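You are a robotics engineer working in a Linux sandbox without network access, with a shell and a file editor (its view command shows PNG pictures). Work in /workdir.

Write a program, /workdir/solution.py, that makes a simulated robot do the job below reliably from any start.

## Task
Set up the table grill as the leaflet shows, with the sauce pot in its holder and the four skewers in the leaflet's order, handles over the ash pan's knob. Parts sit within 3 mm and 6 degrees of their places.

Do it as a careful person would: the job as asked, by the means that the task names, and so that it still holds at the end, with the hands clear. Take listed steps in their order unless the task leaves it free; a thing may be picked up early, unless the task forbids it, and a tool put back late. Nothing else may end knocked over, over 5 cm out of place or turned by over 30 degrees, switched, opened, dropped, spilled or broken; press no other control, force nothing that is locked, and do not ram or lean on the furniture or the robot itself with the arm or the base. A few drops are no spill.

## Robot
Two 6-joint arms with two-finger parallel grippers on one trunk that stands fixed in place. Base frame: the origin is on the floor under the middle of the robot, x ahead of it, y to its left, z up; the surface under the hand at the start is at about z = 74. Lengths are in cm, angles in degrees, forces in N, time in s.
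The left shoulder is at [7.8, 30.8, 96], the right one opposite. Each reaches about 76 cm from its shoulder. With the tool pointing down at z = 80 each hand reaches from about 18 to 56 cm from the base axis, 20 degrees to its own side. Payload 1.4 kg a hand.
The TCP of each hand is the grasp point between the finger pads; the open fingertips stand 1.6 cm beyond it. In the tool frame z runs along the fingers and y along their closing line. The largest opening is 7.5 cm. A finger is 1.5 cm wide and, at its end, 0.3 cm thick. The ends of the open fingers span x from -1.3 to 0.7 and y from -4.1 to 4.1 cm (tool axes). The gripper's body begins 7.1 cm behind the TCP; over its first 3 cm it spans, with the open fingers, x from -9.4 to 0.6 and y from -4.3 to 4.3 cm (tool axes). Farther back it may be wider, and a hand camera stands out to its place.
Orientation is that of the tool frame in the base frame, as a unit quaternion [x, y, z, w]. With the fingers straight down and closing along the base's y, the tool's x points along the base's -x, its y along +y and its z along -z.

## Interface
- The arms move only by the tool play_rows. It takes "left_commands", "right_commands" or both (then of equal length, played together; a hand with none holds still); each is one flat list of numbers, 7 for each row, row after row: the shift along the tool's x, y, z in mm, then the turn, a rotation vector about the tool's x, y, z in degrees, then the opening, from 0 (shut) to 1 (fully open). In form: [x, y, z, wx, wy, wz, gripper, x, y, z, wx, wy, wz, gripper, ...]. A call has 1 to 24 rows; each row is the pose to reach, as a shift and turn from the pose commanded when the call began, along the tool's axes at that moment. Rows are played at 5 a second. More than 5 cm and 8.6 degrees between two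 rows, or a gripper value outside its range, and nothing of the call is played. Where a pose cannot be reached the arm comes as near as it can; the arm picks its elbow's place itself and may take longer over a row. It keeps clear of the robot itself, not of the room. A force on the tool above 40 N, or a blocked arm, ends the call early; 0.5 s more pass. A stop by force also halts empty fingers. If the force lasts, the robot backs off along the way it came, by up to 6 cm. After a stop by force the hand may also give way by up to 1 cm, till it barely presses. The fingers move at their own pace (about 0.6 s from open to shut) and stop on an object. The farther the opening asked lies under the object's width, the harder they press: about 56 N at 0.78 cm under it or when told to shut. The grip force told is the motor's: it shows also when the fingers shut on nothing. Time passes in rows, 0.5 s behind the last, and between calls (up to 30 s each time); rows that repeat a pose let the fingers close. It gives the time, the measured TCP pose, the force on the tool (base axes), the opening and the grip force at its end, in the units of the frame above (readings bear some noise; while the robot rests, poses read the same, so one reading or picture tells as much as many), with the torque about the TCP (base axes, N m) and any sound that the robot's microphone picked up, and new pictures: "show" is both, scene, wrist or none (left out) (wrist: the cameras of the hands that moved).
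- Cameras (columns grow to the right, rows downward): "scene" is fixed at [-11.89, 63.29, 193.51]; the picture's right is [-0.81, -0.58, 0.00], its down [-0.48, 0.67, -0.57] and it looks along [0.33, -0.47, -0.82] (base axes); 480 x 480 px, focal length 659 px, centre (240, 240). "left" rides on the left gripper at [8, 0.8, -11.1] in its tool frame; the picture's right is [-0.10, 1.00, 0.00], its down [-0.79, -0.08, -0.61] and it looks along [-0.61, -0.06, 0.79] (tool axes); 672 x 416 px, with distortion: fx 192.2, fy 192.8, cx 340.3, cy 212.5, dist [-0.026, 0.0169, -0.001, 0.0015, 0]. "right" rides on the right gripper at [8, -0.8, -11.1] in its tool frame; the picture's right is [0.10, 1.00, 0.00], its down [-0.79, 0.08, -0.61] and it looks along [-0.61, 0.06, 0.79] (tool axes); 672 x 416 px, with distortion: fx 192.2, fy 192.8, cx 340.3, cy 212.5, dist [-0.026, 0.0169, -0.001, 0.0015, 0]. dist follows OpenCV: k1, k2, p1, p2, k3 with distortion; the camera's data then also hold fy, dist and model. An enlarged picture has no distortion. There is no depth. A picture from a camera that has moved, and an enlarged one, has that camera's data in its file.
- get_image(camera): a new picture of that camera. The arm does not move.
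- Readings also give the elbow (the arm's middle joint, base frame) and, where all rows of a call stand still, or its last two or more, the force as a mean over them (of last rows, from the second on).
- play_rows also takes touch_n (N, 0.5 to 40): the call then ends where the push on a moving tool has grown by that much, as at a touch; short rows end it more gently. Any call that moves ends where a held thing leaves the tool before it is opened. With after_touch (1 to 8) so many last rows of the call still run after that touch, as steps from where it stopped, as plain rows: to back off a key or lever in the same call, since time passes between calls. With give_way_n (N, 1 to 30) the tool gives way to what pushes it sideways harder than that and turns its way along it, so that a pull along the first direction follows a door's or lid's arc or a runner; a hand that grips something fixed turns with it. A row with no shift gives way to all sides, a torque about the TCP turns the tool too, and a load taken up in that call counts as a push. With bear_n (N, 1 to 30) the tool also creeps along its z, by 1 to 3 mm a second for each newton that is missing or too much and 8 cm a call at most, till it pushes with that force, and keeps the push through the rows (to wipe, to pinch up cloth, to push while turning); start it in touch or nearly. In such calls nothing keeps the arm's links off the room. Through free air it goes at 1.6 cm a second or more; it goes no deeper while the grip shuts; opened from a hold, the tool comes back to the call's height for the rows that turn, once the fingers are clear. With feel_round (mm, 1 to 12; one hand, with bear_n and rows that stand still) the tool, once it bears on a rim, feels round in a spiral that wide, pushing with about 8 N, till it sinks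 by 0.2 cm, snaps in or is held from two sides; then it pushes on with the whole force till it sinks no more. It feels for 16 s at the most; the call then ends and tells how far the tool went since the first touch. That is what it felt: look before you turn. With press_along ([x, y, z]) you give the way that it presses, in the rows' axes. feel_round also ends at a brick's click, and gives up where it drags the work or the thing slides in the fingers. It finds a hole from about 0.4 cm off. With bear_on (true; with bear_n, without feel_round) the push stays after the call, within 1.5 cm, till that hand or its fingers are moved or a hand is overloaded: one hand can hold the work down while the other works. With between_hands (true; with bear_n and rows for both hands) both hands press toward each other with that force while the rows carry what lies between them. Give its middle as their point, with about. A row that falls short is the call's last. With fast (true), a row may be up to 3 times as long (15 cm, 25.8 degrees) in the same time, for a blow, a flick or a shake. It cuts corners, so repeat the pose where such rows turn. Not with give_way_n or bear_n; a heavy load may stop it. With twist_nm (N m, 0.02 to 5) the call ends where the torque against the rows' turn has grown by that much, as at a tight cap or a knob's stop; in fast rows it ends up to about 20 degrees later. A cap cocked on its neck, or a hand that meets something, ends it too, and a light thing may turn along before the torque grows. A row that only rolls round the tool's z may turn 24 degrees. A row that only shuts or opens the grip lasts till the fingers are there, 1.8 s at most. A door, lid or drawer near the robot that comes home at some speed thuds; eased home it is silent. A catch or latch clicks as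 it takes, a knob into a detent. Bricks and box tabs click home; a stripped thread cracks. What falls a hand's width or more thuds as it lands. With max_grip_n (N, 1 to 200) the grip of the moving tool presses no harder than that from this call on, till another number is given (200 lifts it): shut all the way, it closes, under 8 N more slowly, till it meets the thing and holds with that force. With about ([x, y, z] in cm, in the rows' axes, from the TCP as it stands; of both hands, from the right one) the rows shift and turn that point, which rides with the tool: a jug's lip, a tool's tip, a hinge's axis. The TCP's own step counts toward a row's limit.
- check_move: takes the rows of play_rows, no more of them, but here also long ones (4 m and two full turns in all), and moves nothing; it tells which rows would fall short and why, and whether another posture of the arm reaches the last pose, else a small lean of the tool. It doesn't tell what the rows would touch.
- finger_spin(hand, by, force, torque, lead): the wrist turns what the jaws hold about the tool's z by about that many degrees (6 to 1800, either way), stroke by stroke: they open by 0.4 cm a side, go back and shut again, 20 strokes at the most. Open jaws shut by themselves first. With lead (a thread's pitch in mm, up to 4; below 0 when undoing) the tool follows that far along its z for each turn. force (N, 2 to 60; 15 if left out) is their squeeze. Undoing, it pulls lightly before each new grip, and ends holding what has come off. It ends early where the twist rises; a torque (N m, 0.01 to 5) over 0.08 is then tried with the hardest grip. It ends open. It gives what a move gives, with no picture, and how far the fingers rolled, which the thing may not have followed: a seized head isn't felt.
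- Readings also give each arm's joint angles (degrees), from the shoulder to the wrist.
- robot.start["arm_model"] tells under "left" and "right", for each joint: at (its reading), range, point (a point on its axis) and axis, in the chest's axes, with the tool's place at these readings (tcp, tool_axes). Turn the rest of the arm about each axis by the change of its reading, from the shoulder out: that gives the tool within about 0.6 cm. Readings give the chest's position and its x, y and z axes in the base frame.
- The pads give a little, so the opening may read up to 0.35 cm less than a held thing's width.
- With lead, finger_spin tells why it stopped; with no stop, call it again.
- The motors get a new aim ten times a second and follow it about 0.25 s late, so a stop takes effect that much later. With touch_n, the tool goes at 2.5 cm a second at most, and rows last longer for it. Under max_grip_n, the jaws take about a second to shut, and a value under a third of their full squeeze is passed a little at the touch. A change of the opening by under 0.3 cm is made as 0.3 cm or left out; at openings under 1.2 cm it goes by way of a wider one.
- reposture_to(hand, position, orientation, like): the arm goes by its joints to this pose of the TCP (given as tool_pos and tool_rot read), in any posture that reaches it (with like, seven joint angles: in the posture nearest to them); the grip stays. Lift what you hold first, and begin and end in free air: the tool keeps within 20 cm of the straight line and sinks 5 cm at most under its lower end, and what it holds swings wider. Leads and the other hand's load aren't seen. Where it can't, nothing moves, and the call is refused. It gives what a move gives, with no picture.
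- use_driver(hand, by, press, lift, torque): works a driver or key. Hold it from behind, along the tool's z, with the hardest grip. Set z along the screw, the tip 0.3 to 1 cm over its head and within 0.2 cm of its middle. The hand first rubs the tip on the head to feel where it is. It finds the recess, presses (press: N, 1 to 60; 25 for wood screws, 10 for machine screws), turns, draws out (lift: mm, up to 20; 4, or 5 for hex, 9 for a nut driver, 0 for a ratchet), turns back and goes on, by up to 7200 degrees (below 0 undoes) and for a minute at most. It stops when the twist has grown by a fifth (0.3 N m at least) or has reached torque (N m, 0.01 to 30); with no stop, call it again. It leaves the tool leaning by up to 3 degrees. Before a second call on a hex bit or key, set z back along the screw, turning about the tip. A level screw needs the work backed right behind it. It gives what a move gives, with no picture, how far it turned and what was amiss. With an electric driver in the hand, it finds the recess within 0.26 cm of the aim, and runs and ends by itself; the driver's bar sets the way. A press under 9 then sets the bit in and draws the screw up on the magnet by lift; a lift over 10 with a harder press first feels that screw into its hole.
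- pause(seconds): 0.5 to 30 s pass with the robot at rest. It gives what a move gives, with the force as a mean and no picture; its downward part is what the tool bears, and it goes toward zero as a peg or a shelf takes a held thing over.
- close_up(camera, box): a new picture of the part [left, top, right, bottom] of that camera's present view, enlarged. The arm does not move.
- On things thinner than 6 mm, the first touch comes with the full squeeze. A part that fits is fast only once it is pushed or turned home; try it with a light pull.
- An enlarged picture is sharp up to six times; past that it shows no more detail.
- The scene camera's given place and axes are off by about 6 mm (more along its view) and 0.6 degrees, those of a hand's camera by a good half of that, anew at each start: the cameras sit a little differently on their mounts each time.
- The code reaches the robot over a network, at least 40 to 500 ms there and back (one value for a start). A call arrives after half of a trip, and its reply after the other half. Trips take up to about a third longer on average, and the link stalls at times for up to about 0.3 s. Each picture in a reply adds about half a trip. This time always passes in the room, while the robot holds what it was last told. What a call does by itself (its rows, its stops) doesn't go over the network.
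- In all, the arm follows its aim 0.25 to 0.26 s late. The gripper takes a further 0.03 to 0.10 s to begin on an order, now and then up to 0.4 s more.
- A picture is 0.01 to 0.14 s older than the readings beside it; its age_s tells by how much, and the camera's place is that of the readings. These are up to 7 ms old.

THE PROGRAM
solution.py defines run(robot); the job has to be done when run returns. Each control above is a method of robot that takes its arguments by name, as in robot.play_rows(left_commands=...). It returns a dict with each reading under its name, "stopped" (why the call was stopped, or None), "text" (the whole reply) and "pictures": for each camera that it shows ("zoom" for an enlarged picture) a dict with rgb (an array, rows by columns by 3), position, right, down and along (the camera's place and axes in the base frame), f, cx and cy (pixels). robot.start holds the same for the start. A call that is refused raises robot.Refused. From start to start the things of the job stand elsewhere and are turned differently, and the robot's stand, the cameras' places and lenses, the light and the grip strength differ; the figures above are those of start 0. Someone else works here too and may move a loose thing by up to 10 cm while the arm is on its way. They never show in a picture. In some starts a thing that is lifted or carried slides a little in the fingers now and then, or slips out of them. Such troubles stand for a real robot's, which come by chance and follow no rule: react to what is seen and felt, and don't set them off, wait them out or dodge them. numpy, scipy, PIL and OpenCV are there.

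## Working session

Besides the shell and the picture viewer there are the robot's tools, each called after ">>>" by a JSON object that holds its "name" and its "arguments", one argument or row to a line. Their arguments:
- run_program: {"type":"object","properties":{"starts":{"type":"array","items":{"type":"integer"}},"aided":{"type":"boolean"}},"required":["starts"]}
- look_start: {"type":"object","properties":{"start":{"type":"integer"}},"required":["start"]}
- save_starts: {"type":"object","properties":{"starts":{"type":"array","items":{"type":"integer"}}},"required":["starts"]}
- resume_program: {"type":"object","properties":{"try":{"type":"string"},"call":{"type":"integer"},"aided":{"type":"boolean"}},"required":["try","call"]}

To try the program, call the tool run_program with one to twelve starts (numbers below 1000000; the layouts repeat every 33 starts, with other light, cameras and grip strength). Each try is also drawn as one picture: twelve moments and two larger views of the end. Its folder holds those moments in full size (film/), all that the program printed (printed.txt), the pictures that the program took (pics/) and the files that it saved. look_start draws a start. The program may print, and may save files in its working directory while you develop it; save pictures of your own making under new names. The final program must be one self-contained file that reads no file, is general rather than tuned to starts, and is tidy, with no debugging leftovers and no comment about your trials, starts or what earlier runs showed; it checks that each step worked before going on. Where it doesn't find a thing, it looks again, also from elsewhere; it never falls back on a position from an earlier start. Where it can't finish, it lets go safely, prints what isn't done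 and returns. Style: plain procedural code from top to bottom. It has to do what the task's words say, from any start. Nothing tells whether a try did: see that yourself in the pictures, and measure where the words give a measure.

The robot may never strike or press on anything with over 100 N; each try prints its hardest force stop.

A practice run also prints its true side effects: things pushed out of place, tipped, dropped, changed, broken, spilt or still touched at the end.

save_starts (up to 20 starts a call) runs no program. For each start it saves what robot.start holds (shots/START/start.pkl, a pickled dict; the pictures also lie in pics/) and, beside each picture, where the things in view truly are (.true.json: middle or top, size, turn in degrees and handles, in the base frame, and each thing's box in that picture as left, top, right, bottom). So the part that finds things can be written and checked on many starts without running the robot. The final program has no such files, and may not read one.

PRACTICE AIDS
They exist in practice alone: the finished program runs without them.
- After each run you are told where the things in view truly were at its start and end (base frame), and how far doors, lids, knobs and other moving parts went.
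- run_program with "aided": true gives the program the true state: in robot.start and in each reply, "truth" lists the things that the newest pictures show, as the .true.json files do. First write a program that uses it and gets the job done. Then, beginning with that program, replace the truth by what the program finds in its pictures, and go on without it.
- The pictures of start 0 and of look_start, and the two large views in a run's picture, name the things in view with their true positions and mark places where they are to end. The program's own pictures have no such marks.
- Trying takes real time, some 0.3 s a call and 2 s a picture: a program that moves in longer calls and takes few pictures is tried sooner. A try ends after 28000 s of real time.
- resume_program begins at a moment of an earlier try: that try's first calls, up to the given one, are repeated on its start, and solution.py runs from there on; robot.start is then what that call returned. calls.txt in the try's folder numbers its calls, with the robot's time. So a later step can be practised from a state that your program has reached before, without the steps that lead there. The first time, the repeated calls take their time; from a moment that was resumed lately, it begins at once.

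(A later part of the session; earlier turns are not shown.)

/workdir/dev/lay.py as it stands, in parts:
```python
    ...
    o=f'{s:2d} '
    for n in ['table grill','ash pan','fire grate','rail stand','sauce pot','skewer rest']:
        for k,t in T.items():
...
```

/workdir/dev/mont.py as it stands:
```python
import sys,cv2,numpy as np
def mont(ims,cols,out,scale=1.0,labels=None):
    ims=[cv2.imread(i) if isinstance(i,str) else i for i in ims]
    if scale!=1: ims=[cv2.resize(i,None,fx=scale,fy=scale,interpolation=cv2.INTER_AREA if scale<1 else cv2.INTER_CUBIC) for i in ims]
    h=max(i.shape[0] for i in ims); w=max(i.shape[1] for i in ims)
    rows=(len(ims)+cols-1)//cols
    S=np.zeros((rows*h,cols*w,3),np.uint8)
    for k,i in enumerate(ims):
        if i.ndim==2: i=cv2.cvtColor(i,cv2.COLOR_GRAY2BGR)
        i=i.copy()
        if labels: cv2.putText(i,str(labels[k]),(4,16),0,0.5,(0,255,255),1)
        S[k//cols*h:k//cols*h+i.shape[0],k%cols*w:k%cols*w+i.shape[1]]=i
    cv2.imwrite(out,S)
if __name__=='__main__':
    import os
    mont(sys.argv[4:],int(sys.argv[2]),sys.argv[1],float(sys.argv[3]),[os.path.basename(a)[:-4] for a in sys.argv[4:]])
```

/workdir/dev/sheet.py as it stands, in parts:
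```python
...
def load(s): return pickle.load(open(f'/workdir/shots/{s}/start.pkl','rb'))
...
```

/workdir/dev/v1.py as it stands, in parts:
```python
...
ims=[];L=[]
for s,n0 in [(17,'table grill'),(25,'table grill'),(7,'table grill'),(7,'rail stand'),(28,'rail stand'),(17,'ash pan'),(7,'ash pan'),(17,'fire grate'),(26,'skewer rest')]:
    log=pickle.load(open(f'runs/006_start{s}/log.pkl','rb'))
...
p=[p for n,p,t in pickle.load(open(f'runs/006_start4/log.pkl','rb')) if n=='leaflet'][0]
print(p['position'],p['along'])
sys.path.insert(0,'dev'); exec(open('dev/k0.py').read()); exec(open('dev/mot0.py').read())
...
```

View /workdir/view/a.png

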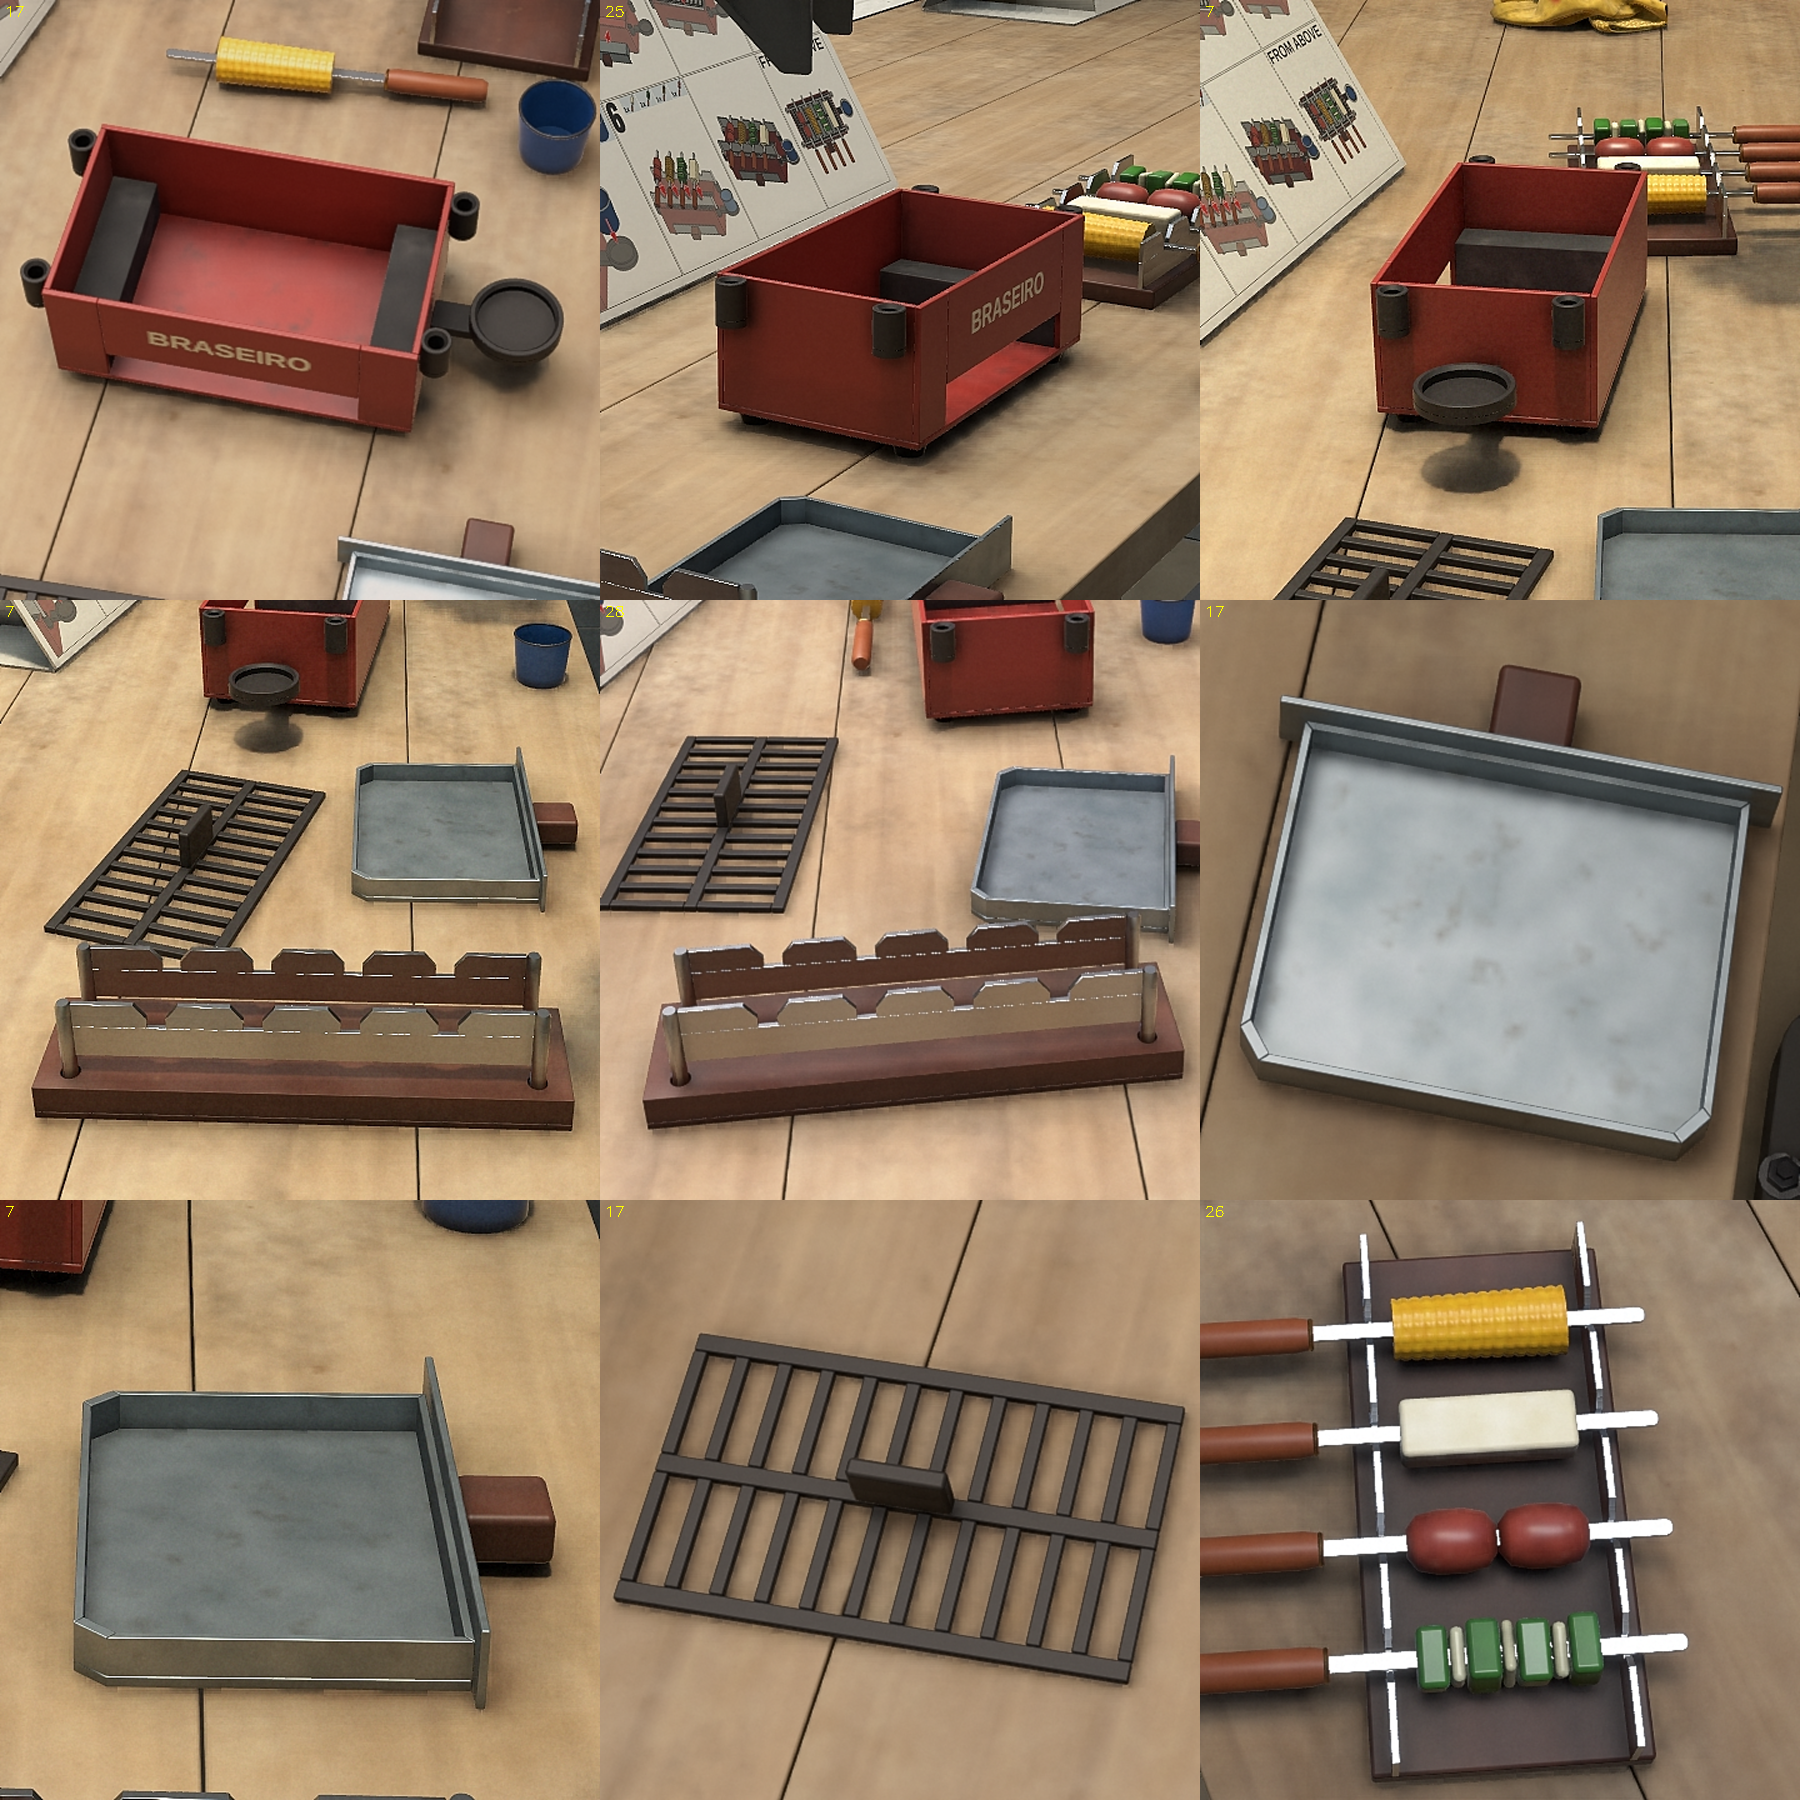

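```bash
cd /workdir; mkdir -p src; cat > src/a_geo.py <<'E'
import cv2
import numpy as np
from scipy.spatial.transform import Rotation

TABLE = 74.0
SIDE = {"left": 1.0, "right": -1.0}
OTHER = {"left": "right", "right": "left"}
UP = np.array([0.0, 0.0, 1.0])


# ---------------------------------------------------------------- poses (4 x 4 matrices; cm, degrees)

def pose(R=None, p=(0, 0, 0)):
    T = np.eye(4)
    if R is not None:
        T[:3, :3] = R
    T[:3, 3] = p
    return T


def shift(x, y, z):
    return pose(p=(x, y, z))


def spin(axis, degrees):
    c, s = np.cos(np.radians(degrees)), np.sin(np.radians(degrees))
    i, j = (axis + 1) % 3, (axis + 2) % 3
    T = np.eye(4)
    T[i, i], T[i, j], T[j, i], T[j, j] = c, -s, s, c
    return T


def flat(x, y, yaw, z=TABLE):
    return shift(x, y, z) @ spin(2, yaw)


def inv(T):
    return pose(T[:3, :3].T, -T[:3, :3].T @ T[:3, 3])


def carry(T, points):
    return np.asarray(points, float) @ T[:3, :3].T + T[:3, 3]


def to_six(T):
    return np.r_[T[:3, 3], Rotation.from_matrix(T[:3, :3]).as_rotvec(degrees=True)]


def from_six(v):
    return pose(Rotation.from_rotvec(np.array(v[3:], float), degrees=True).as_matrix(), v[:3])


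def gap(A, B):
    """Distance and angle between two poses."""
    v = to_six(inv(A) @ B)
    return np.linalg.norm(v[:3]), np.linalg.norm(v[3:])


def yaw_of(T):
    return np.degrees(np.arctan2(T[1, 0], T[0, 0]))


def unit(v):
    return v / np.maximum(np.linalg.norm(v, axis=-1, keepdims=True), 1e-9)


def blend(A, B, t):
    return A @ from_six(to_six(inv(A) @ B) * t)


E
cat > src/b_shape.py <<'E'
# ---------------------------------------------------------------- shapes, made of convex prisms

def prism(outline, a, b, axis=2, scale=1.0):
    """A convex outline drawn out from a to b along an axis; its far end may be scaled."""
    outline = np.array(outline, float)
    far = outline.mean(0) + (outline - outline.mean(0)) * scale
    return np.array([np.insert(outline, axis, a, 1), np.insert(far, axis, b, 1)])


def box(x0, x1, y0, y1, z0, z1):
    return prism([(x0, y0), (x1, y0), (x1, y1), (x0, y1)], z0, z1)


def rod(u, v, radius, a, b, axis=2, scale=1.0, sides=20):
    t = np.arange(sides) * 2 * np.pi / sides
    return prism(np.c_[u + radius * np.cos(t), v + radius * np.sin(t)], a, b, axis, scale)


def wall(p, q, thick, z0, z1):
    """An upright wall on the left of the line from p to q."""
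    p, q = np.array(p, float), np.array(q, float)
    n = unit(np.array([p[1] - q[1], q[0] - p[0]])) * thick
    return prism([p, q, q + n, p + n], z0, z1)


def faces_of(solid):
    low, high = solid
    normals = np.cross(np.roll(low, -1, 0) - low, high - low)
    caps = [np.cross(end[1] - end[0], end[2] - end[0]) for end in solid]
    normals, anchors = unit(np.vstack([normals, caps])), np.vstack([low, low[0], high[0]])
    normals *= np.sign(np.sum(normals * (anchors - solid.mean((0, 1))), 1))[:, None]
    return np.c_[normals, -np.sum(normals * anchors, 1)]


def depth_outside(shape, points):
    """How far points lie outside a shape (never more than the true distance; below 0 inside)."""
    side = points @ shape["planes"][:, :3].T + shape["planes"][:, 3]
    return np.maximum.reduceat(side, shape["starts"], 1).min(1)


def hull(solids):
    planes = [faces_of(s) for s in solids]
    corners = np.vstack([s.reshape(-1, 3) for s in solids])
    middle = (corners.min(0) + corners.max(0)) / 2
    return {"planes": np.vstack(planes), "starts": np.cumsum([0] + [len(p) for p in planes[:-1]]), "corners": corners,
            "middle": middle, "radius": np.linalg.norm(corners - middle, axis=1).max()}


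def make_shape(parts, rings=(), step=0.35):
    """parts: (colour, solid) pairs; rings: solids of which only the top outline shows, like the mouth of a hole."""
    shape = hull([solid for _, solid in parts])
    rows, skin = [], []
    for number, (colour, solid) in enumerate(list(parts) + [("", r) for r in rings]):
        normals, n = faces_of(solid)[:, :3], solid.shape[1]
        for i in range(n):
            j = (i + 1) % n
            edges = [(solid[1, i], solid[1, j], normals[i], normals[n + 1])]
            if colour:
                edges += [(solid[0, i], solid[0, j], normals[i], normals[n]),
                          (solid[0, j], solid[1, j], normals[i], normals[j])]
            for a, b, n1, n2 in edges:
                length = np.linalg.norm(b - a)
                count = int(np.ceil(length / step - 1e-6))
                for t in (np.arange(count) + 0.5) / count:
                    rows.append(np.r_[a + (b - a) * t, unit(b - a), n1 if colour else n2, n2, length / count,
                                      not colour or n1 @ n2 < 0.8, number])
    rows = np.array(rows)
    p, n1, n2 = rows[:, :3], rows[:, 6:9], rows[:, 9:12]
    along1, along2 = unit(n2 - n1 * np.sum(n1 * n2, 1)[:, None]), unit(n1 - n2 * np.sum(n1 * n2, 1)[:, None])
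    buried = depth_outside(shape, p + 0.03 * unit(n1 + n2)) < 0
    covered1 = depth_outside(shape, p + 0.03 * (n1 - along1)) < 0
    covered2 = depth_outside(shape, p + 0.03 * (n2 - along2)) < 0
    rows = rows[~(buried | covered1 | covered2)]
    shape.update(points=rows[:, :3], runs=rows[:, 3:6], n1=rows[:, 6:9], n2=rows[:, 9:12], lengths=rows[:, 12],
                 sharp=rows[:, 13] > 0, part=rows[:, 14].astype(int), parts=parts)
    return shape


E
cat > src/d_fit.py <<'E'
# ---------------------------------------------------------------- fitting shapes to the edges in pictures

def prepare(shot):
    """A picture without distortion, with its lens, its camera's given pose and a pyramid for edge search."""
    rgb, f, cx, cy = shot["rgb"], shot["f"], shot["cx"] - 0.5, shot["cy"] - 0.5
    if "dist" in shot:
        lens = np.array([[f, 0, cx], [0, shot["fy"], cy], [0, 0, 1]])
        rgb = cv2.undistort(rgb, lens, np.array(shot["dist"]), None, np.array([[f, 0, cx], [0, f, cy], [0, 0, 1]]))
    u, _, v = np.linalg.svd(np.c_[shot["right"], shot["down"], shot["along"]])
    tone = np.log(rgb.astype(np.float32) + 25)
    return {"rgb": rgb, "f": f, "centre": np.array([cx, cy]), "given": pose(u @ v, shot["position"]),
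            "size": np.array(rgb.shape[1::-1]), "tones": [cv2.GaussianBlur(tone, (0, 0), s) for s in (0.8, 1.6, 3.2)]}


def project(picture, seen):
    """Pixels of points given in the camera's axes."""
    return picture["f"] * seen[..., :2] / np.maximum(seen[..., 2:], 0.5) + picture["centre"]


def in_frame(picture, seen, border=3):
    pixels = project(picture, seen)
    return (seen[..., 2] > 1.5) & np.all((pixels > border) & (pixels < picture["size"] - 1 - border), -1)


def sample(image, pixels):
    grid = pixels.reshape(-1, pixels.shape[-2], 2).astype(np.float32)
    parts = [cv2.remap(image, grid[i:i + 30000], None, cv2.INTER_LINEAR, borderMode=cv2.BORDER_REPLICATE)
             for i in range(0, len(grid), 30000)]
    return np.concatenate(parts).reshape(pixels.shape[:-1] + image.shape[2:])


def hidden(eye, points, blockers, slack=0.08):
    """Which points are hidden from the eye by one of the (shape, pose) pairs."""
    result = np.zeros(len(points), bool)
    rays = points - eye
    lengths = np.linalg.norm(rays, axis=1)
    for shape, T in blockers:
        middle = carry(T, shape["middle"]) - eye
        reach = np.clip(rays @ middle / lengths ** 2, 0, 1)
        near = np.flatnonzero(~result & (np.linalg.norm(rays * reach[:, None] - middle, axis=1) < shape["radius"]))
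        if len(near):
            planes = shape["planes"].astype(np.float32)
            start = planes[:, :3] @ carry(inv(T), eye).astype(np.float32) + planes[:, 3] + 0.01
            rate = (rays[near] @ T[:3, :3]).astype(np.float32) @ planes[:, :3].T
            rate[np.abs(rate) < 1e-6] = 1e-6
            t = -start / rate
            enter = np.maximum.reduceat(np.where(rate < 0, t, 0), shape["starts"], 1)
            leave = np.minimum.reduceat(np.where(rate > 0, t, 1), shape["starts"], 1)
            result[near] = np.any(enter < np.minimum(leave, 1 - slack / lengths[near, None]), 1)
    return result


def edges_in_view(picture, camera, shape, T, blockers):
    """Indices of the shape's edge points that the picture should show."""
    eye = carry(inv(T), camera[:3, 3])
    rays = unit(eye - shape["points"])
    a, b = np.sum(rays * shape["n1"], 1), np.sum(rays * shape["n2"], 1)
    shown = (a * b < 0) | (shape["sharp"] & (a > 0) & (b > 0))
    shown &= np.abs(np.sum(rays * shape["runs"], 1)) < 0.985
    index = np.flatnonzero(shown & in_frame(picture, carry(inv(camera) @ T, shape["points"])))
    return index[~hidden(camera[:3, 3], carry(T, shape["points"][index]), [(shape, T)] + list(blockers))]


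def edge_lines(picture, V, shape, index):
    """Pixel, direction and length in the picture of each edge point; V is the shape's pose in the camera."""
    seen = carry(V, shape["points"][index])
    pixels = project(picture, seen)
    runs = (project(picture, seen + 0.01 * shape["runs"][index] @ V[:3, :3].T) - pixels) * 100
    return seen, pixels, unit(runs), np.linalg.norm(runs, axis=1) * shape["lengths"][index]


def edge_strength(image, pixels, runs, offsets, stride):
    """How much of an edge along its run each pixel has (0 to 1), at these offsets across it."""
    across = runs[:, ::-1] * [1, -1]
    steps = np.r_[offsets[0] - stride, offsets, offsets[-1] + stride]
    line = pixels[:, None] + across[:, None] * steps[:, None]
    a, b, c = (sample(image, line + runs[:, None] * k * stride) for k in (-1.5, 0, 1.5))
    mean = (a + b + c) / 3
    strength = np.linalg.norm(mean[:, 2:] - mean[:, :-2], axis=2)
    strength = np.maximum(strength - 0.7 * np.linalg.norm(c - a, axis=2)[:, 1:-1], 0)
    return strength


def find_edges(picture, pixels, runs, spread):
    """For each pixel the offset across its run to the likeliest edge, and how much that edge counts."""
    level = 0 if spread < 3.5 else 1 if spread < 9 else 2
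    stride = 2.0 ** level
    offsets = np.arange(-np.ceil(2.5 * spread / stride) - 1, np.ceil(2.5 * spread / stride) + 2) * stride
    g = edge_strength(picture["tones"][level], pixels, runs, offsets, stride)
    before, here, after = g[:, :-2], g[:, 1:-1], g[:, 2:]
    exact = offsets[1:-1] + stride * np.clip(0.5 * (after - before) / np.maximum(2 * here - before - after, 1e-6), -1, 1)
    worth = (here >= before) * (here > after) * here ** 2 / (here ** 2 + 0.1 ** 2) * np.exp(-0.5 * (exact / spread) ** 2)
    best = worth.argmax(1)
    rows = np.arange(len(best))
    return exact[rows, best], worth[rows, best]


def fit(poses, ties, sightings, spreads, cover=()):
    """Move the named poses so that the shapes' edges meet the pictures' edges.

    ties: (a, b, pose of b in a, its six uncertainties); a is None for the base frame.
    sightings: (picture, name of its camera, name of a thing, its shape).
    cover: (shape, name) pairs that may hide edges. spreads: how far to search in each round, in cm at the thing.
    Returns the poses, each thing's share of matched edges with their length in pixels, and the uncertainties.
    """
    poses, names = dict(poses), list(poses)
    slot = {name: slice(6 * i, 6 * i + 6) for i, name in enumerate(names)}
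    shown = {}
    for turn, spread in enumerate(spreads):
        H, g = np.eye(6 * len(names)) * 1e-6, np.zeros(6 * len(names))
        matched = {}
        for a, b, T, sigma in ties:
            now = poses[b] if a is None else inv(poses[a]) @ poses[b]
            J = np.zeros((6, len(g)))
            J[:, slot[b]] = np.eye(6)
            if a is not None:
                back = inv(now)
                J[:3, slot[a]] = -np.c_[back[:3, :3], np.radians(np.cross(back[:3, 3], back[:3, :3].T).T)]
                J[3:, slot[a]] = -np.c_[np.zeros((3, 3)), back[:3, :3]]
            J /= np.array(sigma)[:, None]
            H += J.T @ J
            g += J.T @ (to_six(inv(now) @ T) / sigma)
        for k, (picture, eye, name, shape) in enumerate(sightings):
            if turn % 4 == 0:
                blockers = [(s, poses[n]) for s, n in cover if s is not shape or n != name]
                shown[k] = edges_in_view(picture, poses[eye], shape, poses[name], blockers)
            if len(shown[k]) < 5:
                continue
            V = inv(poses[eye]) @ poses[name]
            seen, pixels, runs, lengths = edge_lines(picture, V, shape, shown[k])
            scale = picture["f"] / np.maximum(seen[:, 2], 2.0)
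            reach = float(np.clip(spread * np.median(scale), 1.0, 24.0))
            offset, worth = find_edges(picture, pixels, runs, reach)
            across = runs[:, ::-1] * [1, -1]
            pull = np.c_[across, -np.sum(across * seen[:, :2], 1) / np.maximum(seen[:, 2], 2.0)] * scale[:, None]
            own = pull @ V[:3, :3]
            J = np.c_[own, np.radians(np.cross(shape["points"][shown[k]], own)), -pull, -np.radians(np.cross(seen, pull))]
            weight = worth * np.minimum(lengths, 8) / 25 / (0.3 + 0.25 * reach) ** 2
            both = np.r_[slot[name], slot[eye]]
            H[np.ix_(both, both)] += J.T @ (J * weight[:, None])
            g[both] += J.T @ (weight * offset)
            matched[name] = matched.get(name, 0) + np.array([worth @ lengths, lengths.sum()])
        step = np.linalg.solve(H, g)
        for name in names:
            poses[name] = poses[name] @ from_six(step[slot[name]])
    doubt = np.sqrt(np.diag(np.linalg.inv(H)))
    shares = {name: (m[0] / m[1], m[1]) for name, m in matched.items()}
    return poses, shares, {name: doubt[slot[name]] for name in names}


E
cat > dev/base.py <<'E'
import pickle,sys,time,json,glob
sys.path.insert(0,'/workdir/dev')
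from mont import mont
def use(*names):
    for n in names:
        f=glob.glob(f'/workdir/src/{n}_*.py')[0]
        exec(compile(open(f).read(),f,'exec'),sys._getframe(1).f_globals)
import numpy as np, cv2
np.set_printoptions(precision=2,suppress=True,linewidth=200)
E
cat > dev/dims.py <<'E'
from base import *
use('a','b','d')
def grill(L=10.9,W=6.5,t=0.3,z0=0.8,zf=1.1,H=9.2,sx=7.9,sz=3.7,lx=7.9,lz=5.0,px=11.8,py=5.2,pr=0.9,p0=6.5,p1=9.0,hr=0.5,hx=15.9,R=2.9,h0=4.0,h1=5.0,ri=2.5,aw=0.9,a1=4.8):
    P=[('red',box(-L,L,-W,W,z0,zf)),('red',box(-L,L,W-t,W,zf,H)),('red',box(-sx,sx,-W,-W+t,sz,H))]
    rings=[rod(hx,0,ri,h0,h1)]
    for s in (-1,1):
        P+=[('red',box(s*(L-t),s*L,-W+t,W-t,zf,H)),('red',box(s*sx,s*L,-W,-W+t,zf,H)),('dark',box(s*lx,s*(L-t),-W+t,W-t,zf,lz))]
        for u in (-1,1):
            P.append(('dark',rod(s*px,u*py,pr,p0,p1))); rings.append(rod(s*px,u*py,hr,p0,p1))
    P+=[('dark',rod(hx,0,R,h0,h1)),('dark',box(L,hx-R+0.1,-aw,aw,h0,a1))]
    return P,rings
def pan(fw=8.4,ft=0.3,fh=2.8,w=7.6,d=12.2,h=1.8,c=0.8,t=0.25,zf=0.2,kw=1.2,kl=2.8,k0=0.5,k1=2.5):
    o=[(-w,0),(w,0),(w,d-c),(w-c,d),(-w+c,d),(-w,d-c)]
    P=[('metal',box(-fw,fw,-ft,0,0,fh)),('metal',prism(o,0,zf)),('brown',box(-kw,kw,-ft-kl,-ft,k0,k1))]
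    P+=[('metal',wall(o[i],o[(i+1)%6],t,zf,h)) for i in range(6)]
    return P,[]
def grate(L=10.2,W=5.8,h=0.5,f=0.6,m=0.35,b=0.23,e=0.5,p=1.8,tl=1.8,tw=0.4,th=3.2,hb=0.5):
    P=[('dark',box(-L,L,s*(W-f),s*W,0,h)) for s in (-1,1)]+[('dark',box(-L+e,L-e,-m,m,0,h)),('dark',box(-tl,tl,-tw,tw,h,th))]
    P+=[('dark',box(s*(L-e),s*L,-W+f,W-f,0,h)) for s in (-1,1)]
    P+=[('dark',box((k-4.5)*p-b,(k-4.5)*p+b,-W+f,W-f,0,hb)) for k in range(10)]
    return P,[]
def rail(px=11.8,r=0.4,H=6.0,z0=2.8,zn=4.8,zv=5.3,t=0.15,nb=0.45,nt=1.1,p=4.8,ht=6.0):
    P=[('metal',rod(s*px,0,r,0,H)) for s in (-1,1)]+[('metal',prism([(-px,z0),(px,z0),(px,zn),(-px,zn)],-t,t,1))]
    for k in range(5):
        a,b=(k-2.5)*p,(k-1.5)*p
        o=[(a+nb,zn),(a+nb,zv),(a+nt,ht)] if k else [(-px,zn),(-px,ht)]
        o+=[(b-nt,ht),(b-nb,zv),(b-nb,zn)] if k<4 else [(px,ht),(px,zn)]
        P.append(('metal',prism(o,-t,t,1)))
    return P,[]
def stand(L=13.5,W=3.4,H=2.0,hr=0.55,y=2.2,z=0.4,**k):
    P=[('brown',box(-L,L,-W,W,0,H))];R=[]
    for s in (-1,1):
        P+=[(c,q+[0,s*y,z]) for c,q in rail(**k)[0]]
        R+=[rod(u*11.8,s*y,hr,0,H) for u in(-1,1)]
    return P,R
stand_keys=dict(px=11.8,r=0.4,z0=2.8,zn=4.8,zv=5.3,t=0.15,nb=0.45,nt=1.1,p=4.8,ht=6.0)
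def pot(r0=2.2,r1=2.5,H=4.4,ri=2.3):
    return [('blue',rod(0,0,r0,0,H,scale=r1/r0,sides=32))],[rod(0,0,ri,0,H,sides=32)]
def rest(L=11.4,W=6.0,H=1.2,y=5.2,pl=11.0,zn=3.2,zv=3.7,t=0.15,nb=0.45,nt=1.1,p=4.8,ht=4.6):
    P=[('brown',box(-L,L,-W,W,0,H))]
    for s in(-1,1):
        P.append(('metal',prism([(-pl,H),(pl,H),(pl,zn),(-pl,zn)],s*y-t,s*y+t,1)))
        for k in range(5):
            a,b=(k-2.5)*p,(k-1.5)*p
            o=[(a+nb,zn),(a+nb,zv),(a+nt,ht)] if k else [(-pl,zn),(-pl,ht)]
            o+=[(b-nt,ht),(b-nb,zv),(b-nb,zn)] if k<4 else [(pl,ht),(pl,zn)]
            P.append(('metal',prism(o,s*y-t,s*y+t,1)))
    return P,[]
def skewer(kind,h0=-14.55,h1=-8.0,hr=0.8,bw=0.3,bt=0.1,tip=7.55,f=3.7,a=1.55,b=1.0,fc=0.0):
    P=[('handle',rod(0,0,hr,h0,h1,1)),('metal',box(-bw,bw,h1,tip,-bt,bt))]
    if kind=='maize': P.append(('yellow',rod(0,0,a,fc-f,fc+f,1)))
    if kind=='cheese': P.append(('white',box(-a,a,fc-f,fc+f,-b,b)))
    if kind=='sausage':
        for s in (-1,1):
            m=fc+s*f/2
            P+=[('red',rod(0,0,a,m-b,m+b,1)),('red',rod(0,0,a,m+b,m+f/2,1,0.6)),('red',rod(0,0,a,m-b,m-f/2,1,0.6))]
    if kind=='pepper':
        for k in range(4):
            m=fc+(k-1.5)*(2*f-b)/3
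            P.append(('green',box(-a,a,m-b/2,m+b/2,-a,a)))
    return P,[]
def rest4(z=3.3,h0=-14.55,h1=-8.0,hr=0.8,bw=0.3,tip=7.55,mf=3.6,ma=1.55,cf=3.6,ca=1.3,cb=1.05,sf=3.7,sa=1.3,sb=1.0,pf=3.6,pa=1.25,pb=1.2,fc=0.0,**k):
    P,R=rest(**k)
    c=dict(h0=h0,h1=h1,hr=hr,bw=bw,tip=tip,fc=fc)
    for i,(kind,kw) in enumerate([('maize',dict(f=mf,a=ma)),('cheese',dict(f=cf,a=ca,b=cb)),('sausage',dict(f=sf,a=sa,b=sb)),('pepper',dict(f=pf,a=pa,b=pb))]):
        P+=[(c_,q+[(i-1.5)*4.8,0,z]) for c_,q in skewer(kind,**c,**kw)[0]]
    return P,R
rest_keys=dict(L=11.4,W=6.0,H=1.2,y=5.2,pl=11.0,zn=3.2,zv=3.7,t=0.15,nb=0.45,nt=1.1,ht=4.6)
def true_pose(t):
    n=t['name'];T=flat(*t['centre'][:2],t['yaw'])
    if n=='table grill': return T@shift(-3.05,0,0)
    if n=='ash pan': return T@shift(0,-4.55,0)
    if n=='rail stand': return T@spin(2,90)
    return T
def overlay(pic,cam,items,scale=2):
    im=cv2.resize(pic['rgb'][:,:,::-1],None,fx=scale,fy=scale,interpolation=cv2.INTER_CUBIC)
    for sh,T in items:
        i=edges_in_view(pic,cam,sh,T,[x for x in items if x[0] is not sh or x[1] is not T])
        if len(i)==0: continue
        _,px,ru,ln=edge_lines(pic,inv(cam)@T,sh,i)
        for p,r,l in zip(px,ru,ln):
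            a,b=((p+0.5+r*s*l*0.25)*scale-0.5 for s in(-1,1))
            cv2.line(im,tuple((a*16).astype(int)),tuple((b*16).astype(int)),(0,255,0),1,cv2.LINE_AA,4)
    return im
def best_shift(pic,cam,sh,T,R=30):
    i=edges_in_view(pic,cam,sh,T,[]); _,px,ru,ln=edge_lines(pic,inv(cam)@T,sh,i)
    px,ru,ln=px[::2],ru[::2],ln[::2]
    im=pic['tones'][1]; gx=cv2.Sobel(im,cv2.CV_32F,1,0)/4; gy=cv2.Sobel(im,cv2.CV_32F,0,1)/4
    s=np.stack(np.meshgrid(np.arange(-R,R+1,2),np.arange(-R,R+1,2)),-1).reshape(-1,2)
    a,b=sample(gx,px[None]+s[:,None]),sample(gy,px[None]+s[:,None])
    g=np.linalg.norm(a*ru[:,1:]-b*ru[:,:1],axis=2)-np.linalg.norm(a*ru[:,:1]+b*ru[:,1:],axis=2); g=np.maximum(g,0)
    k=((g/(g+0.1))@ln).argmax(); z=(inv(cam)@T)[2,3]
    return cam@shift(*(-s[k]*z/pic['f']),0)
def measure(build,name,keys={},fixed=(),starts=[4,7,10,14,17,18,25,26,28,33,36,40],show=(0,1,4,6),rounds=(0.25,0.2,0.15,0.1,0.08,0.05,0.04,0.03,0.03),init={}):
    import inspect
    par={k:v.default for k,v in inspect.signature(build).parameters.items() if v.default is not inspect._empty}; par.update(keys); par.update(init); par0=dict(par)
    free=[k for k in par if k not in fixed]
    data=[]
    sh=make_shape(*build(**par))
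    for s in starts:
        log=pickle.load(open(f'/workdir/runs/006_start{s}/log.pkl','rb'))
        for n,p,tr in log:
            if n==name:
                if name=='skewer rest' and s in(17,28): continue
                pic=prepare(p); T=true_pose([t for t in log[0][2] if t['name']==name][0])
                data.append([pic,best_shift(pic,pic['given'],sh,T,50 if name=='sauce pot' else 30),T])
    for spread in rounds:
        P,Rg=build(**par); sh=make_shape(P,Rg)
        sol=[q for _,q in P]+Rg
        # barycentric weights of each sample on its solid
        Wt=[]
        for p,k in zip(sh['points'],sh['part']):
            V=sol[k].reshape(-1,3); n=len(V)//2
            E=np.array([(i,(i+1)%n) for i in range(n)]+[(n+i,n+(i+1)%n) for i in range(n)]+[(i,n+i) for i in range(n)])
            a,b=V[E[:,0]],V[E[:,1]]; t=np.clip(np.sum((p-a)*(b-a),1)/np.maximum(np.sum((b-a)**2,1),1e-9),0,1)
            e=np.linalg.norm(a+(b-a)*t[:,None]-p,axis=1).argmin(); Wt.append((k,E[e,0],E[e,1],t[e]))
        D=[]
        for key in free:
            P2,R2=build(**{**par,key:par[key]+0.001}); s2=[q for _,q in P2]+R2
            dv=[(x-y).reshape(-1,3)*1000 for x,y in zip(s2,sol)]
            D.append([dv[k][a]*(1-t)+dv[k][b]*t for k,a,b,t in Wt])
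        D=np.array(D)
        n=len(free); H=np.eye(n)/0.3**2; g=np.array([par0[k]-par[k] for k in free])/0.3**2; sc=[]
        for d in data:
            pic,cam,T=d
            ps,share,_=fit({'c':cam,'o':T},[(None,'o',T,[1e-3]*6),(None,'c',pic['given'],[0.6,0.6,1,1,1,1])],[(pic,'c','o',sh)],[spread*1.5,spread,spread,spread]); cam=d[1]=ps['c']; sc.append(share['o'][0])
            i=edges_in_view(pic,cam,sh,T,[]); V=inv(cam)@T
            seen,px,ru,ln=edge_lines(pic,V,sh,i); scale=pic['f']/seen[:,2]; reach=max(1,spread*np.median(scale))
            off,w=find_edges(pic,px,ru,reach); ac=ru[:,::-1]*[1,-1]
            pull=np.c_[ac,-np.sum(ac*seen[:,:2],1)/seen[:,2]]*scale[:,None]; own=pull@V[:3,:3]
            A=np.einsum('kij,ij->ik',D[:,i],own); B=np.c_[-pull,-np.radians(np.cross(seen,pull))]; w=w*np.minimum(ln,8)/25/(0.3+0.25*reach)**2
            Hb=B.T@(B*w[:,None])+np.diag(1/np.array([0.6,0.6,1,1,1,1])**2); Hab=A.T@(B*w[:,None]); gb=B.T@(w*off)+to_six(inv(cam)@pic['given'])/np.array([0.6,0.6,1,1,1,1])**2
            H+=A.T@(A*w[:,None])-Hab@np.linalg.solve(Hb,Hab.T); g+=A.T@(w*off)-Hab@np.linalg.solve(Hb,gb)
        st=np.linalg.solve(H,g)
        for k,x in zip(free,st): par[k]+=x
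    print(name,np.array(sc)); print(', '.join(f'{k}={v:.2f}' for k,v in par.items()))
    sh=make_shape(*build(**par))
    return [overlay(data[k][0],data[k][1],[(sh,data[k][2])]) for k in show],par,data
if __name__=='__main__':
    ims,par,data=measure(grill,'table grill',fixed=('W',),show=(1,2,4,6))
    mont(ims,2,'/workdir/view/a.png',0.9)
E
cd dev; time python3 dims.py
```

```text
table grill [0.8  0.78 0.79 0.64 0.79 0.76 0.83 0.79 0.81 0.58 0.61 0.73]
L=11.03, W=6.50, t=0.36, z0=0.94, zf=1.25, H=9.10, sx=7.80, sz=3.76, lx=7.75, lz=4.47, px=11.85, py=5.03, pr=0.89, p0=6.52, p1=9.04, hr=0.45, hx=16.06, R=2.73, h0=4.43, h1=5.29, ri=2.47, aw=0.96, a1=4.48
real	0m5.114s
user	0m8.925s
sys	0m0.225s
```

View /workdir/view/a.png

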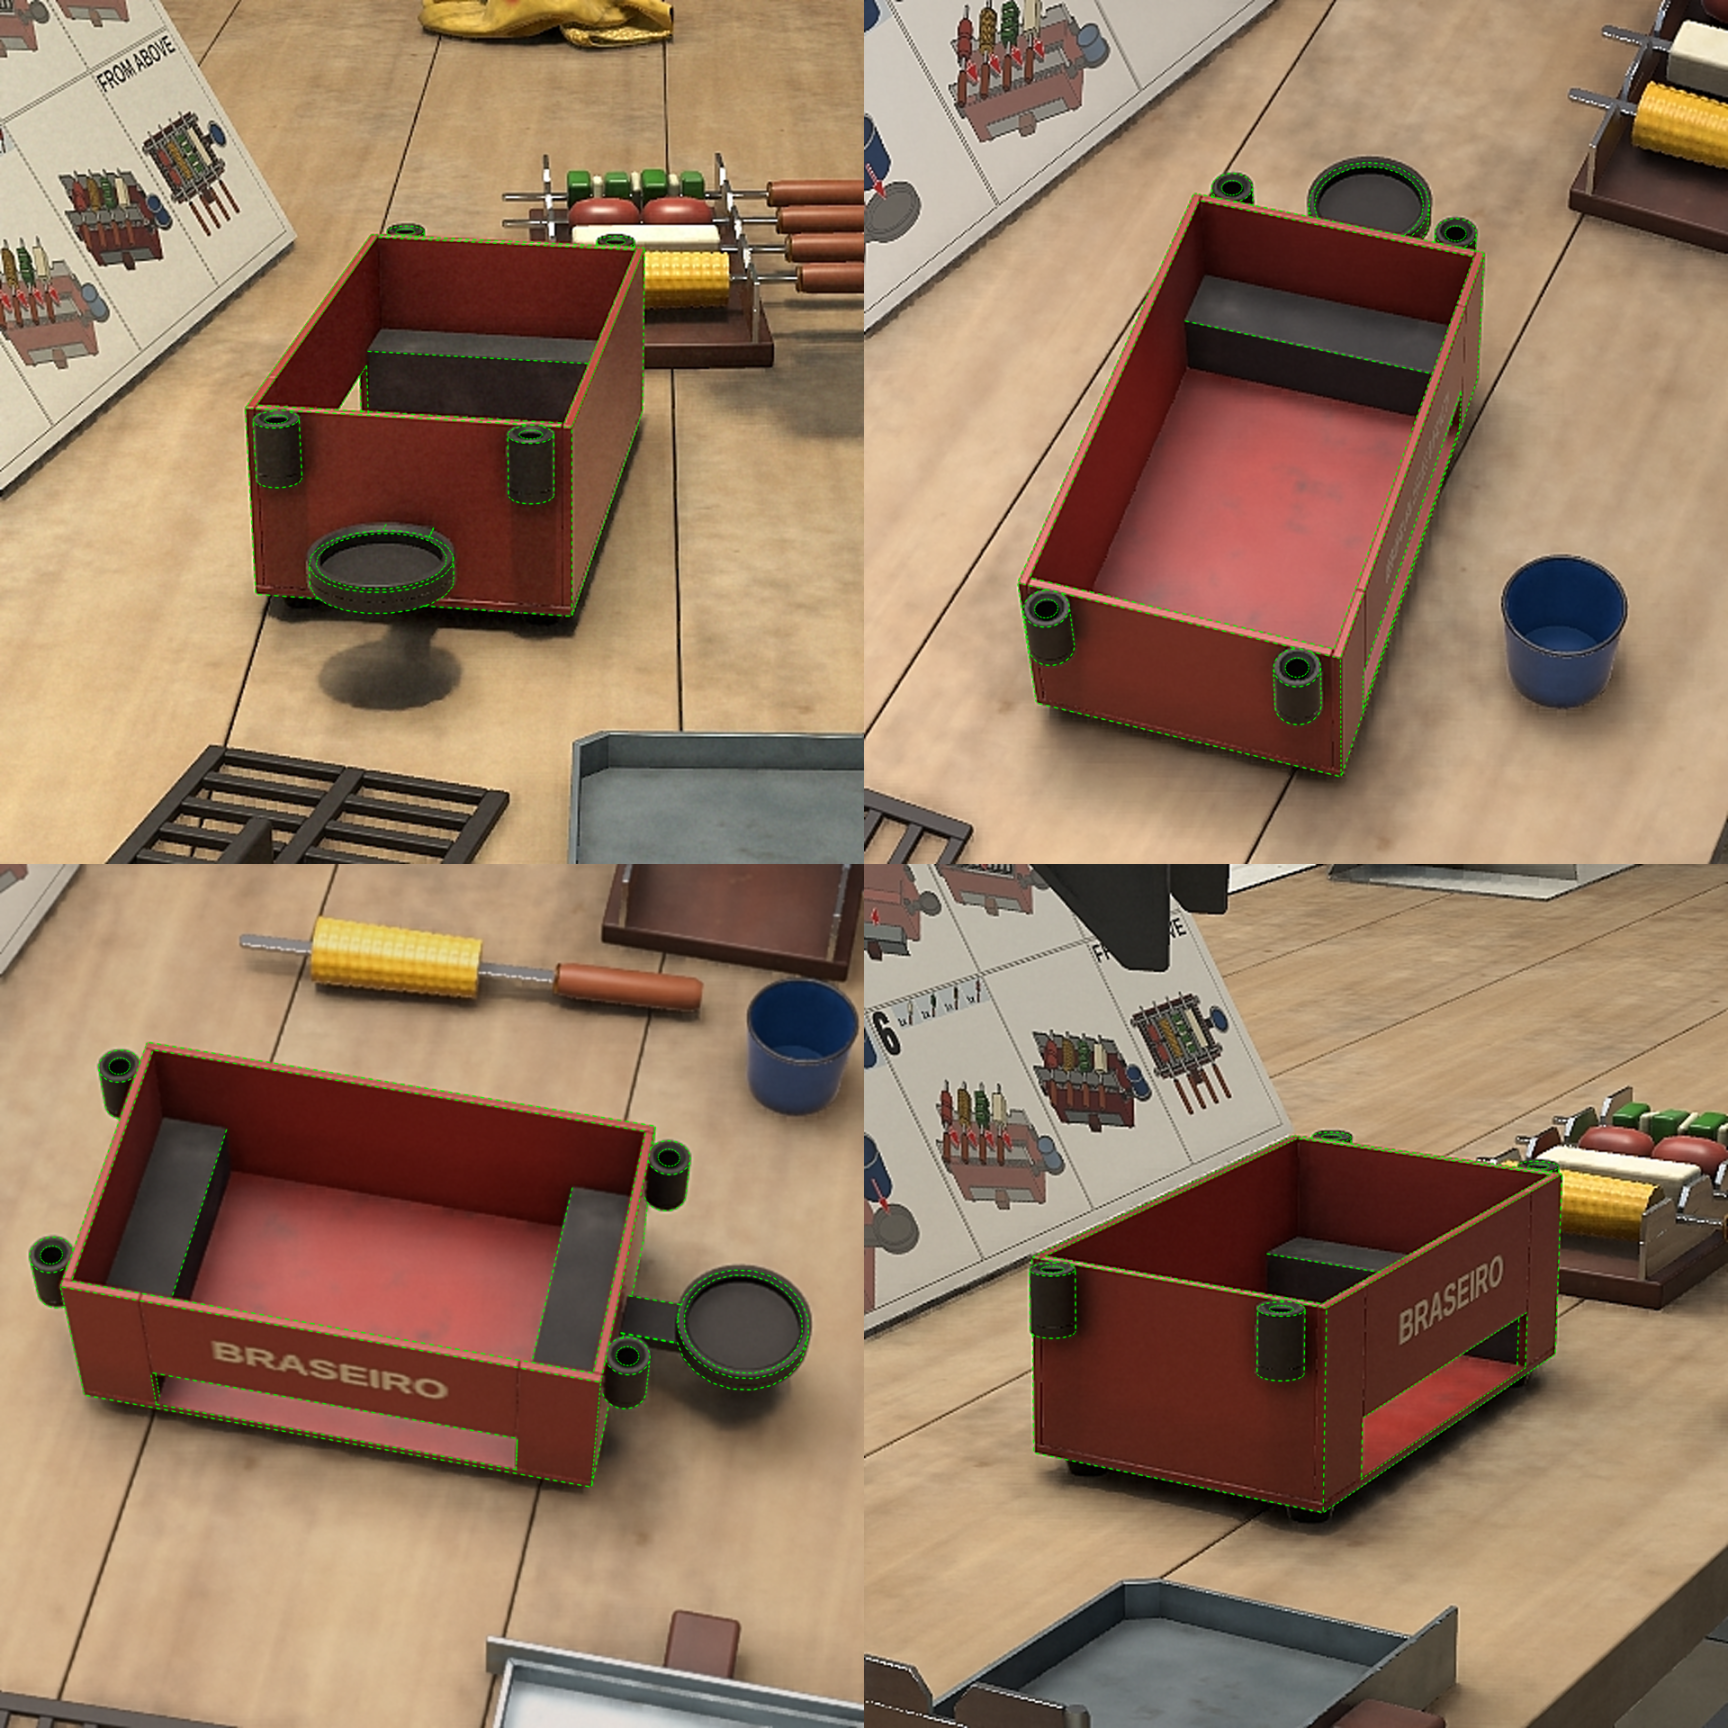

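```bash
cd /workdir; python3 - <<'E'
import re
s=open('src/b_shape.py').read()
s=s.replace("""    rows = rows[~(buried | covered1 | covered2)]
""","""    rows[covered1, 6:9], rows[covered2, 9:12] = n2[covered1], n1[covered2]
    rows = rows[np.where(buried, covered1 != covered2, ~(covered1 | covered2))]
""")
open('src/b_shape.py','w').write(s)
s=open('src/d_fit.py').read()
s=s.replace("tone = np.log(rgb.astype(np.float32) + 25)","tone = rgb.astype(np.float32)")
s=s.replace('''    """How much of an edge along its run each pixel has (0 to 1), at these offsets across it."""''','''    """The step in colour across each pixel's run at these offsets, and the brightness there."""''')
s=s.replace("""    return strength

""","""    return strength, mean[:, 1:-1].mean(2) + 25

""")
s=s.replace("    g = edge_strength(picture","    g, light = edge_strength(picture")
s=s.replace("(here ** 2 + 0.1 ** 2) * np.exp(-0.5 * (exact / spread) ** 2)","(here ** 2 + (0.1 * light[:, 1:-1]) ** 2)\n    worth *= np.exp(-0.5 * (exact / spread) ** 2)")
open('src/d_fit.py','w').write(s)
s=open('dev/dims.py').read()
s=s.replace("im=pic['tones'][1];","im=np.log(pic['tones'][1]+25);")
s=s[:s.index("if __name__")]+"""if __name__=='__main__':
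    out=[]
    ims,par,data=measure(grill,'table grill',fixed=('H',),show=(4,),init=dict(L=11,z0=1,zf=1.3,sx=7.8,lx=7.8,lz=4.6,py=5,p0=6.6,p1=9.1,hx=15.9,R=3.0,h0=4.4,h1=5.4,ri=2.5,a1=4.8));out+=ims
    ims,par,data=measure(pan,'ash pan',fixed=('fh',),show=(1,4));out+=ims
    ims,par,data=measure(grate,'fire grate',fixed=('th',),show=(4,));out+=ims
    ims,par,data=measure(stand,'rail stand',keys=stand_keys,fixed=('H','z','y','px','p'),show=(1,8));out+=ims
    ims,par,data=measure(pot,'sauce pot',fixed=('H',),show=(1,));out+=ims
    ims,par,data=measure(rest4,'skewer rest',keys=rest_keys,fixed=('z',),show=(3,6));out+=ims
    mont(out,3,'/workdir/view/a.png',0.68)
"""
open('dev/dims.py','w').write(s)
E
cd dev; time python3 dims.py
```

```text
table grill [0.83 0.8  0.81 0.67 0.81 0.75 0.82 0.84 0.82 0.6  0.6  0.76]
L=10.99, W=6.48, t=0.36, z0=1.06, zf=1.42, H=9.20, sx=7.76, sz=3.88, lx=7.74, lz=4.56, px=11.81, py=5.02, pr=0.89, p0=6.62, p1=9.15, hr=0.45, hx=16.03, R=2.80, h0=4.61, h1=5.72, ri=2.55, aw=0.97, a1=4.58
ash pan [0.72 0.73 0.69 0.59 0.8  0.55 0.46 0.67 0.64 0.56 0.48 0.65]
fw=8.53, ft=0.01, fh=2.80, w=7.60, d=12.32, h=1.76, c=0.90, t=0.25, zf=0.36, kw=1.30, kl=3.01, k0=0.56, k1=2.28
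fire grate [0.93 0.9  0.93 0.92 0.85 0.6  0.57 0.89 0.91 0.89 0.86 0.79]
L=10.30, W=5.83, h=0.44, f=0.75, m=0.37, b=0.28, e=0.56, p=1.82, tl=1.93, tw=0.35, th=3.20, hb=0.44
rail stand [0.71 0.8  0.83 0.77 0.8  0.71 0.76 0.8  0.78 0.64 0.47 0.77]
L=13.49, W=3.40, H=2.00, hr=0.52, y=2.20, z=0.40, px=11.80, r=0.36, z0=2.84, zn=4.54, zv=5.21, t=0.16, nb=0.50, nt=1.08, p=4.80, ht=5.97
sauce pot [0.73 0.79 0.79 0.14 0.72 0.8  0.74 0.78 0.81 0.76 0.66 0.82]
r0=2.10, r1=2.48, H=4.40, ri=2.48
skewer rest [0.63 0.52 0.69 0.63 0.63 0.56 0.73 0.67 0.72 0.51]
z=3.30, h0=-14.52, h1=-7.55, hr=0.79, bw=0.34, tip=7.61, mf=3.93, ma=1.46, cf=3.87, ca=1.28, cb=0.90, sf=3.92, sa=1.35, sb=0.98, pf=3.81, pa=1.14, pb=1.40, fc=-0.01, L=11.33, W=5.98, H=1.27, y=5.01, pl=11.40, zn=3.05, zv=3.74, t=0.15, nb=0.49, nt=1.09, ht=4.55
real	0m27.030s
user	0m42.311s
sys	0m0.746s
```

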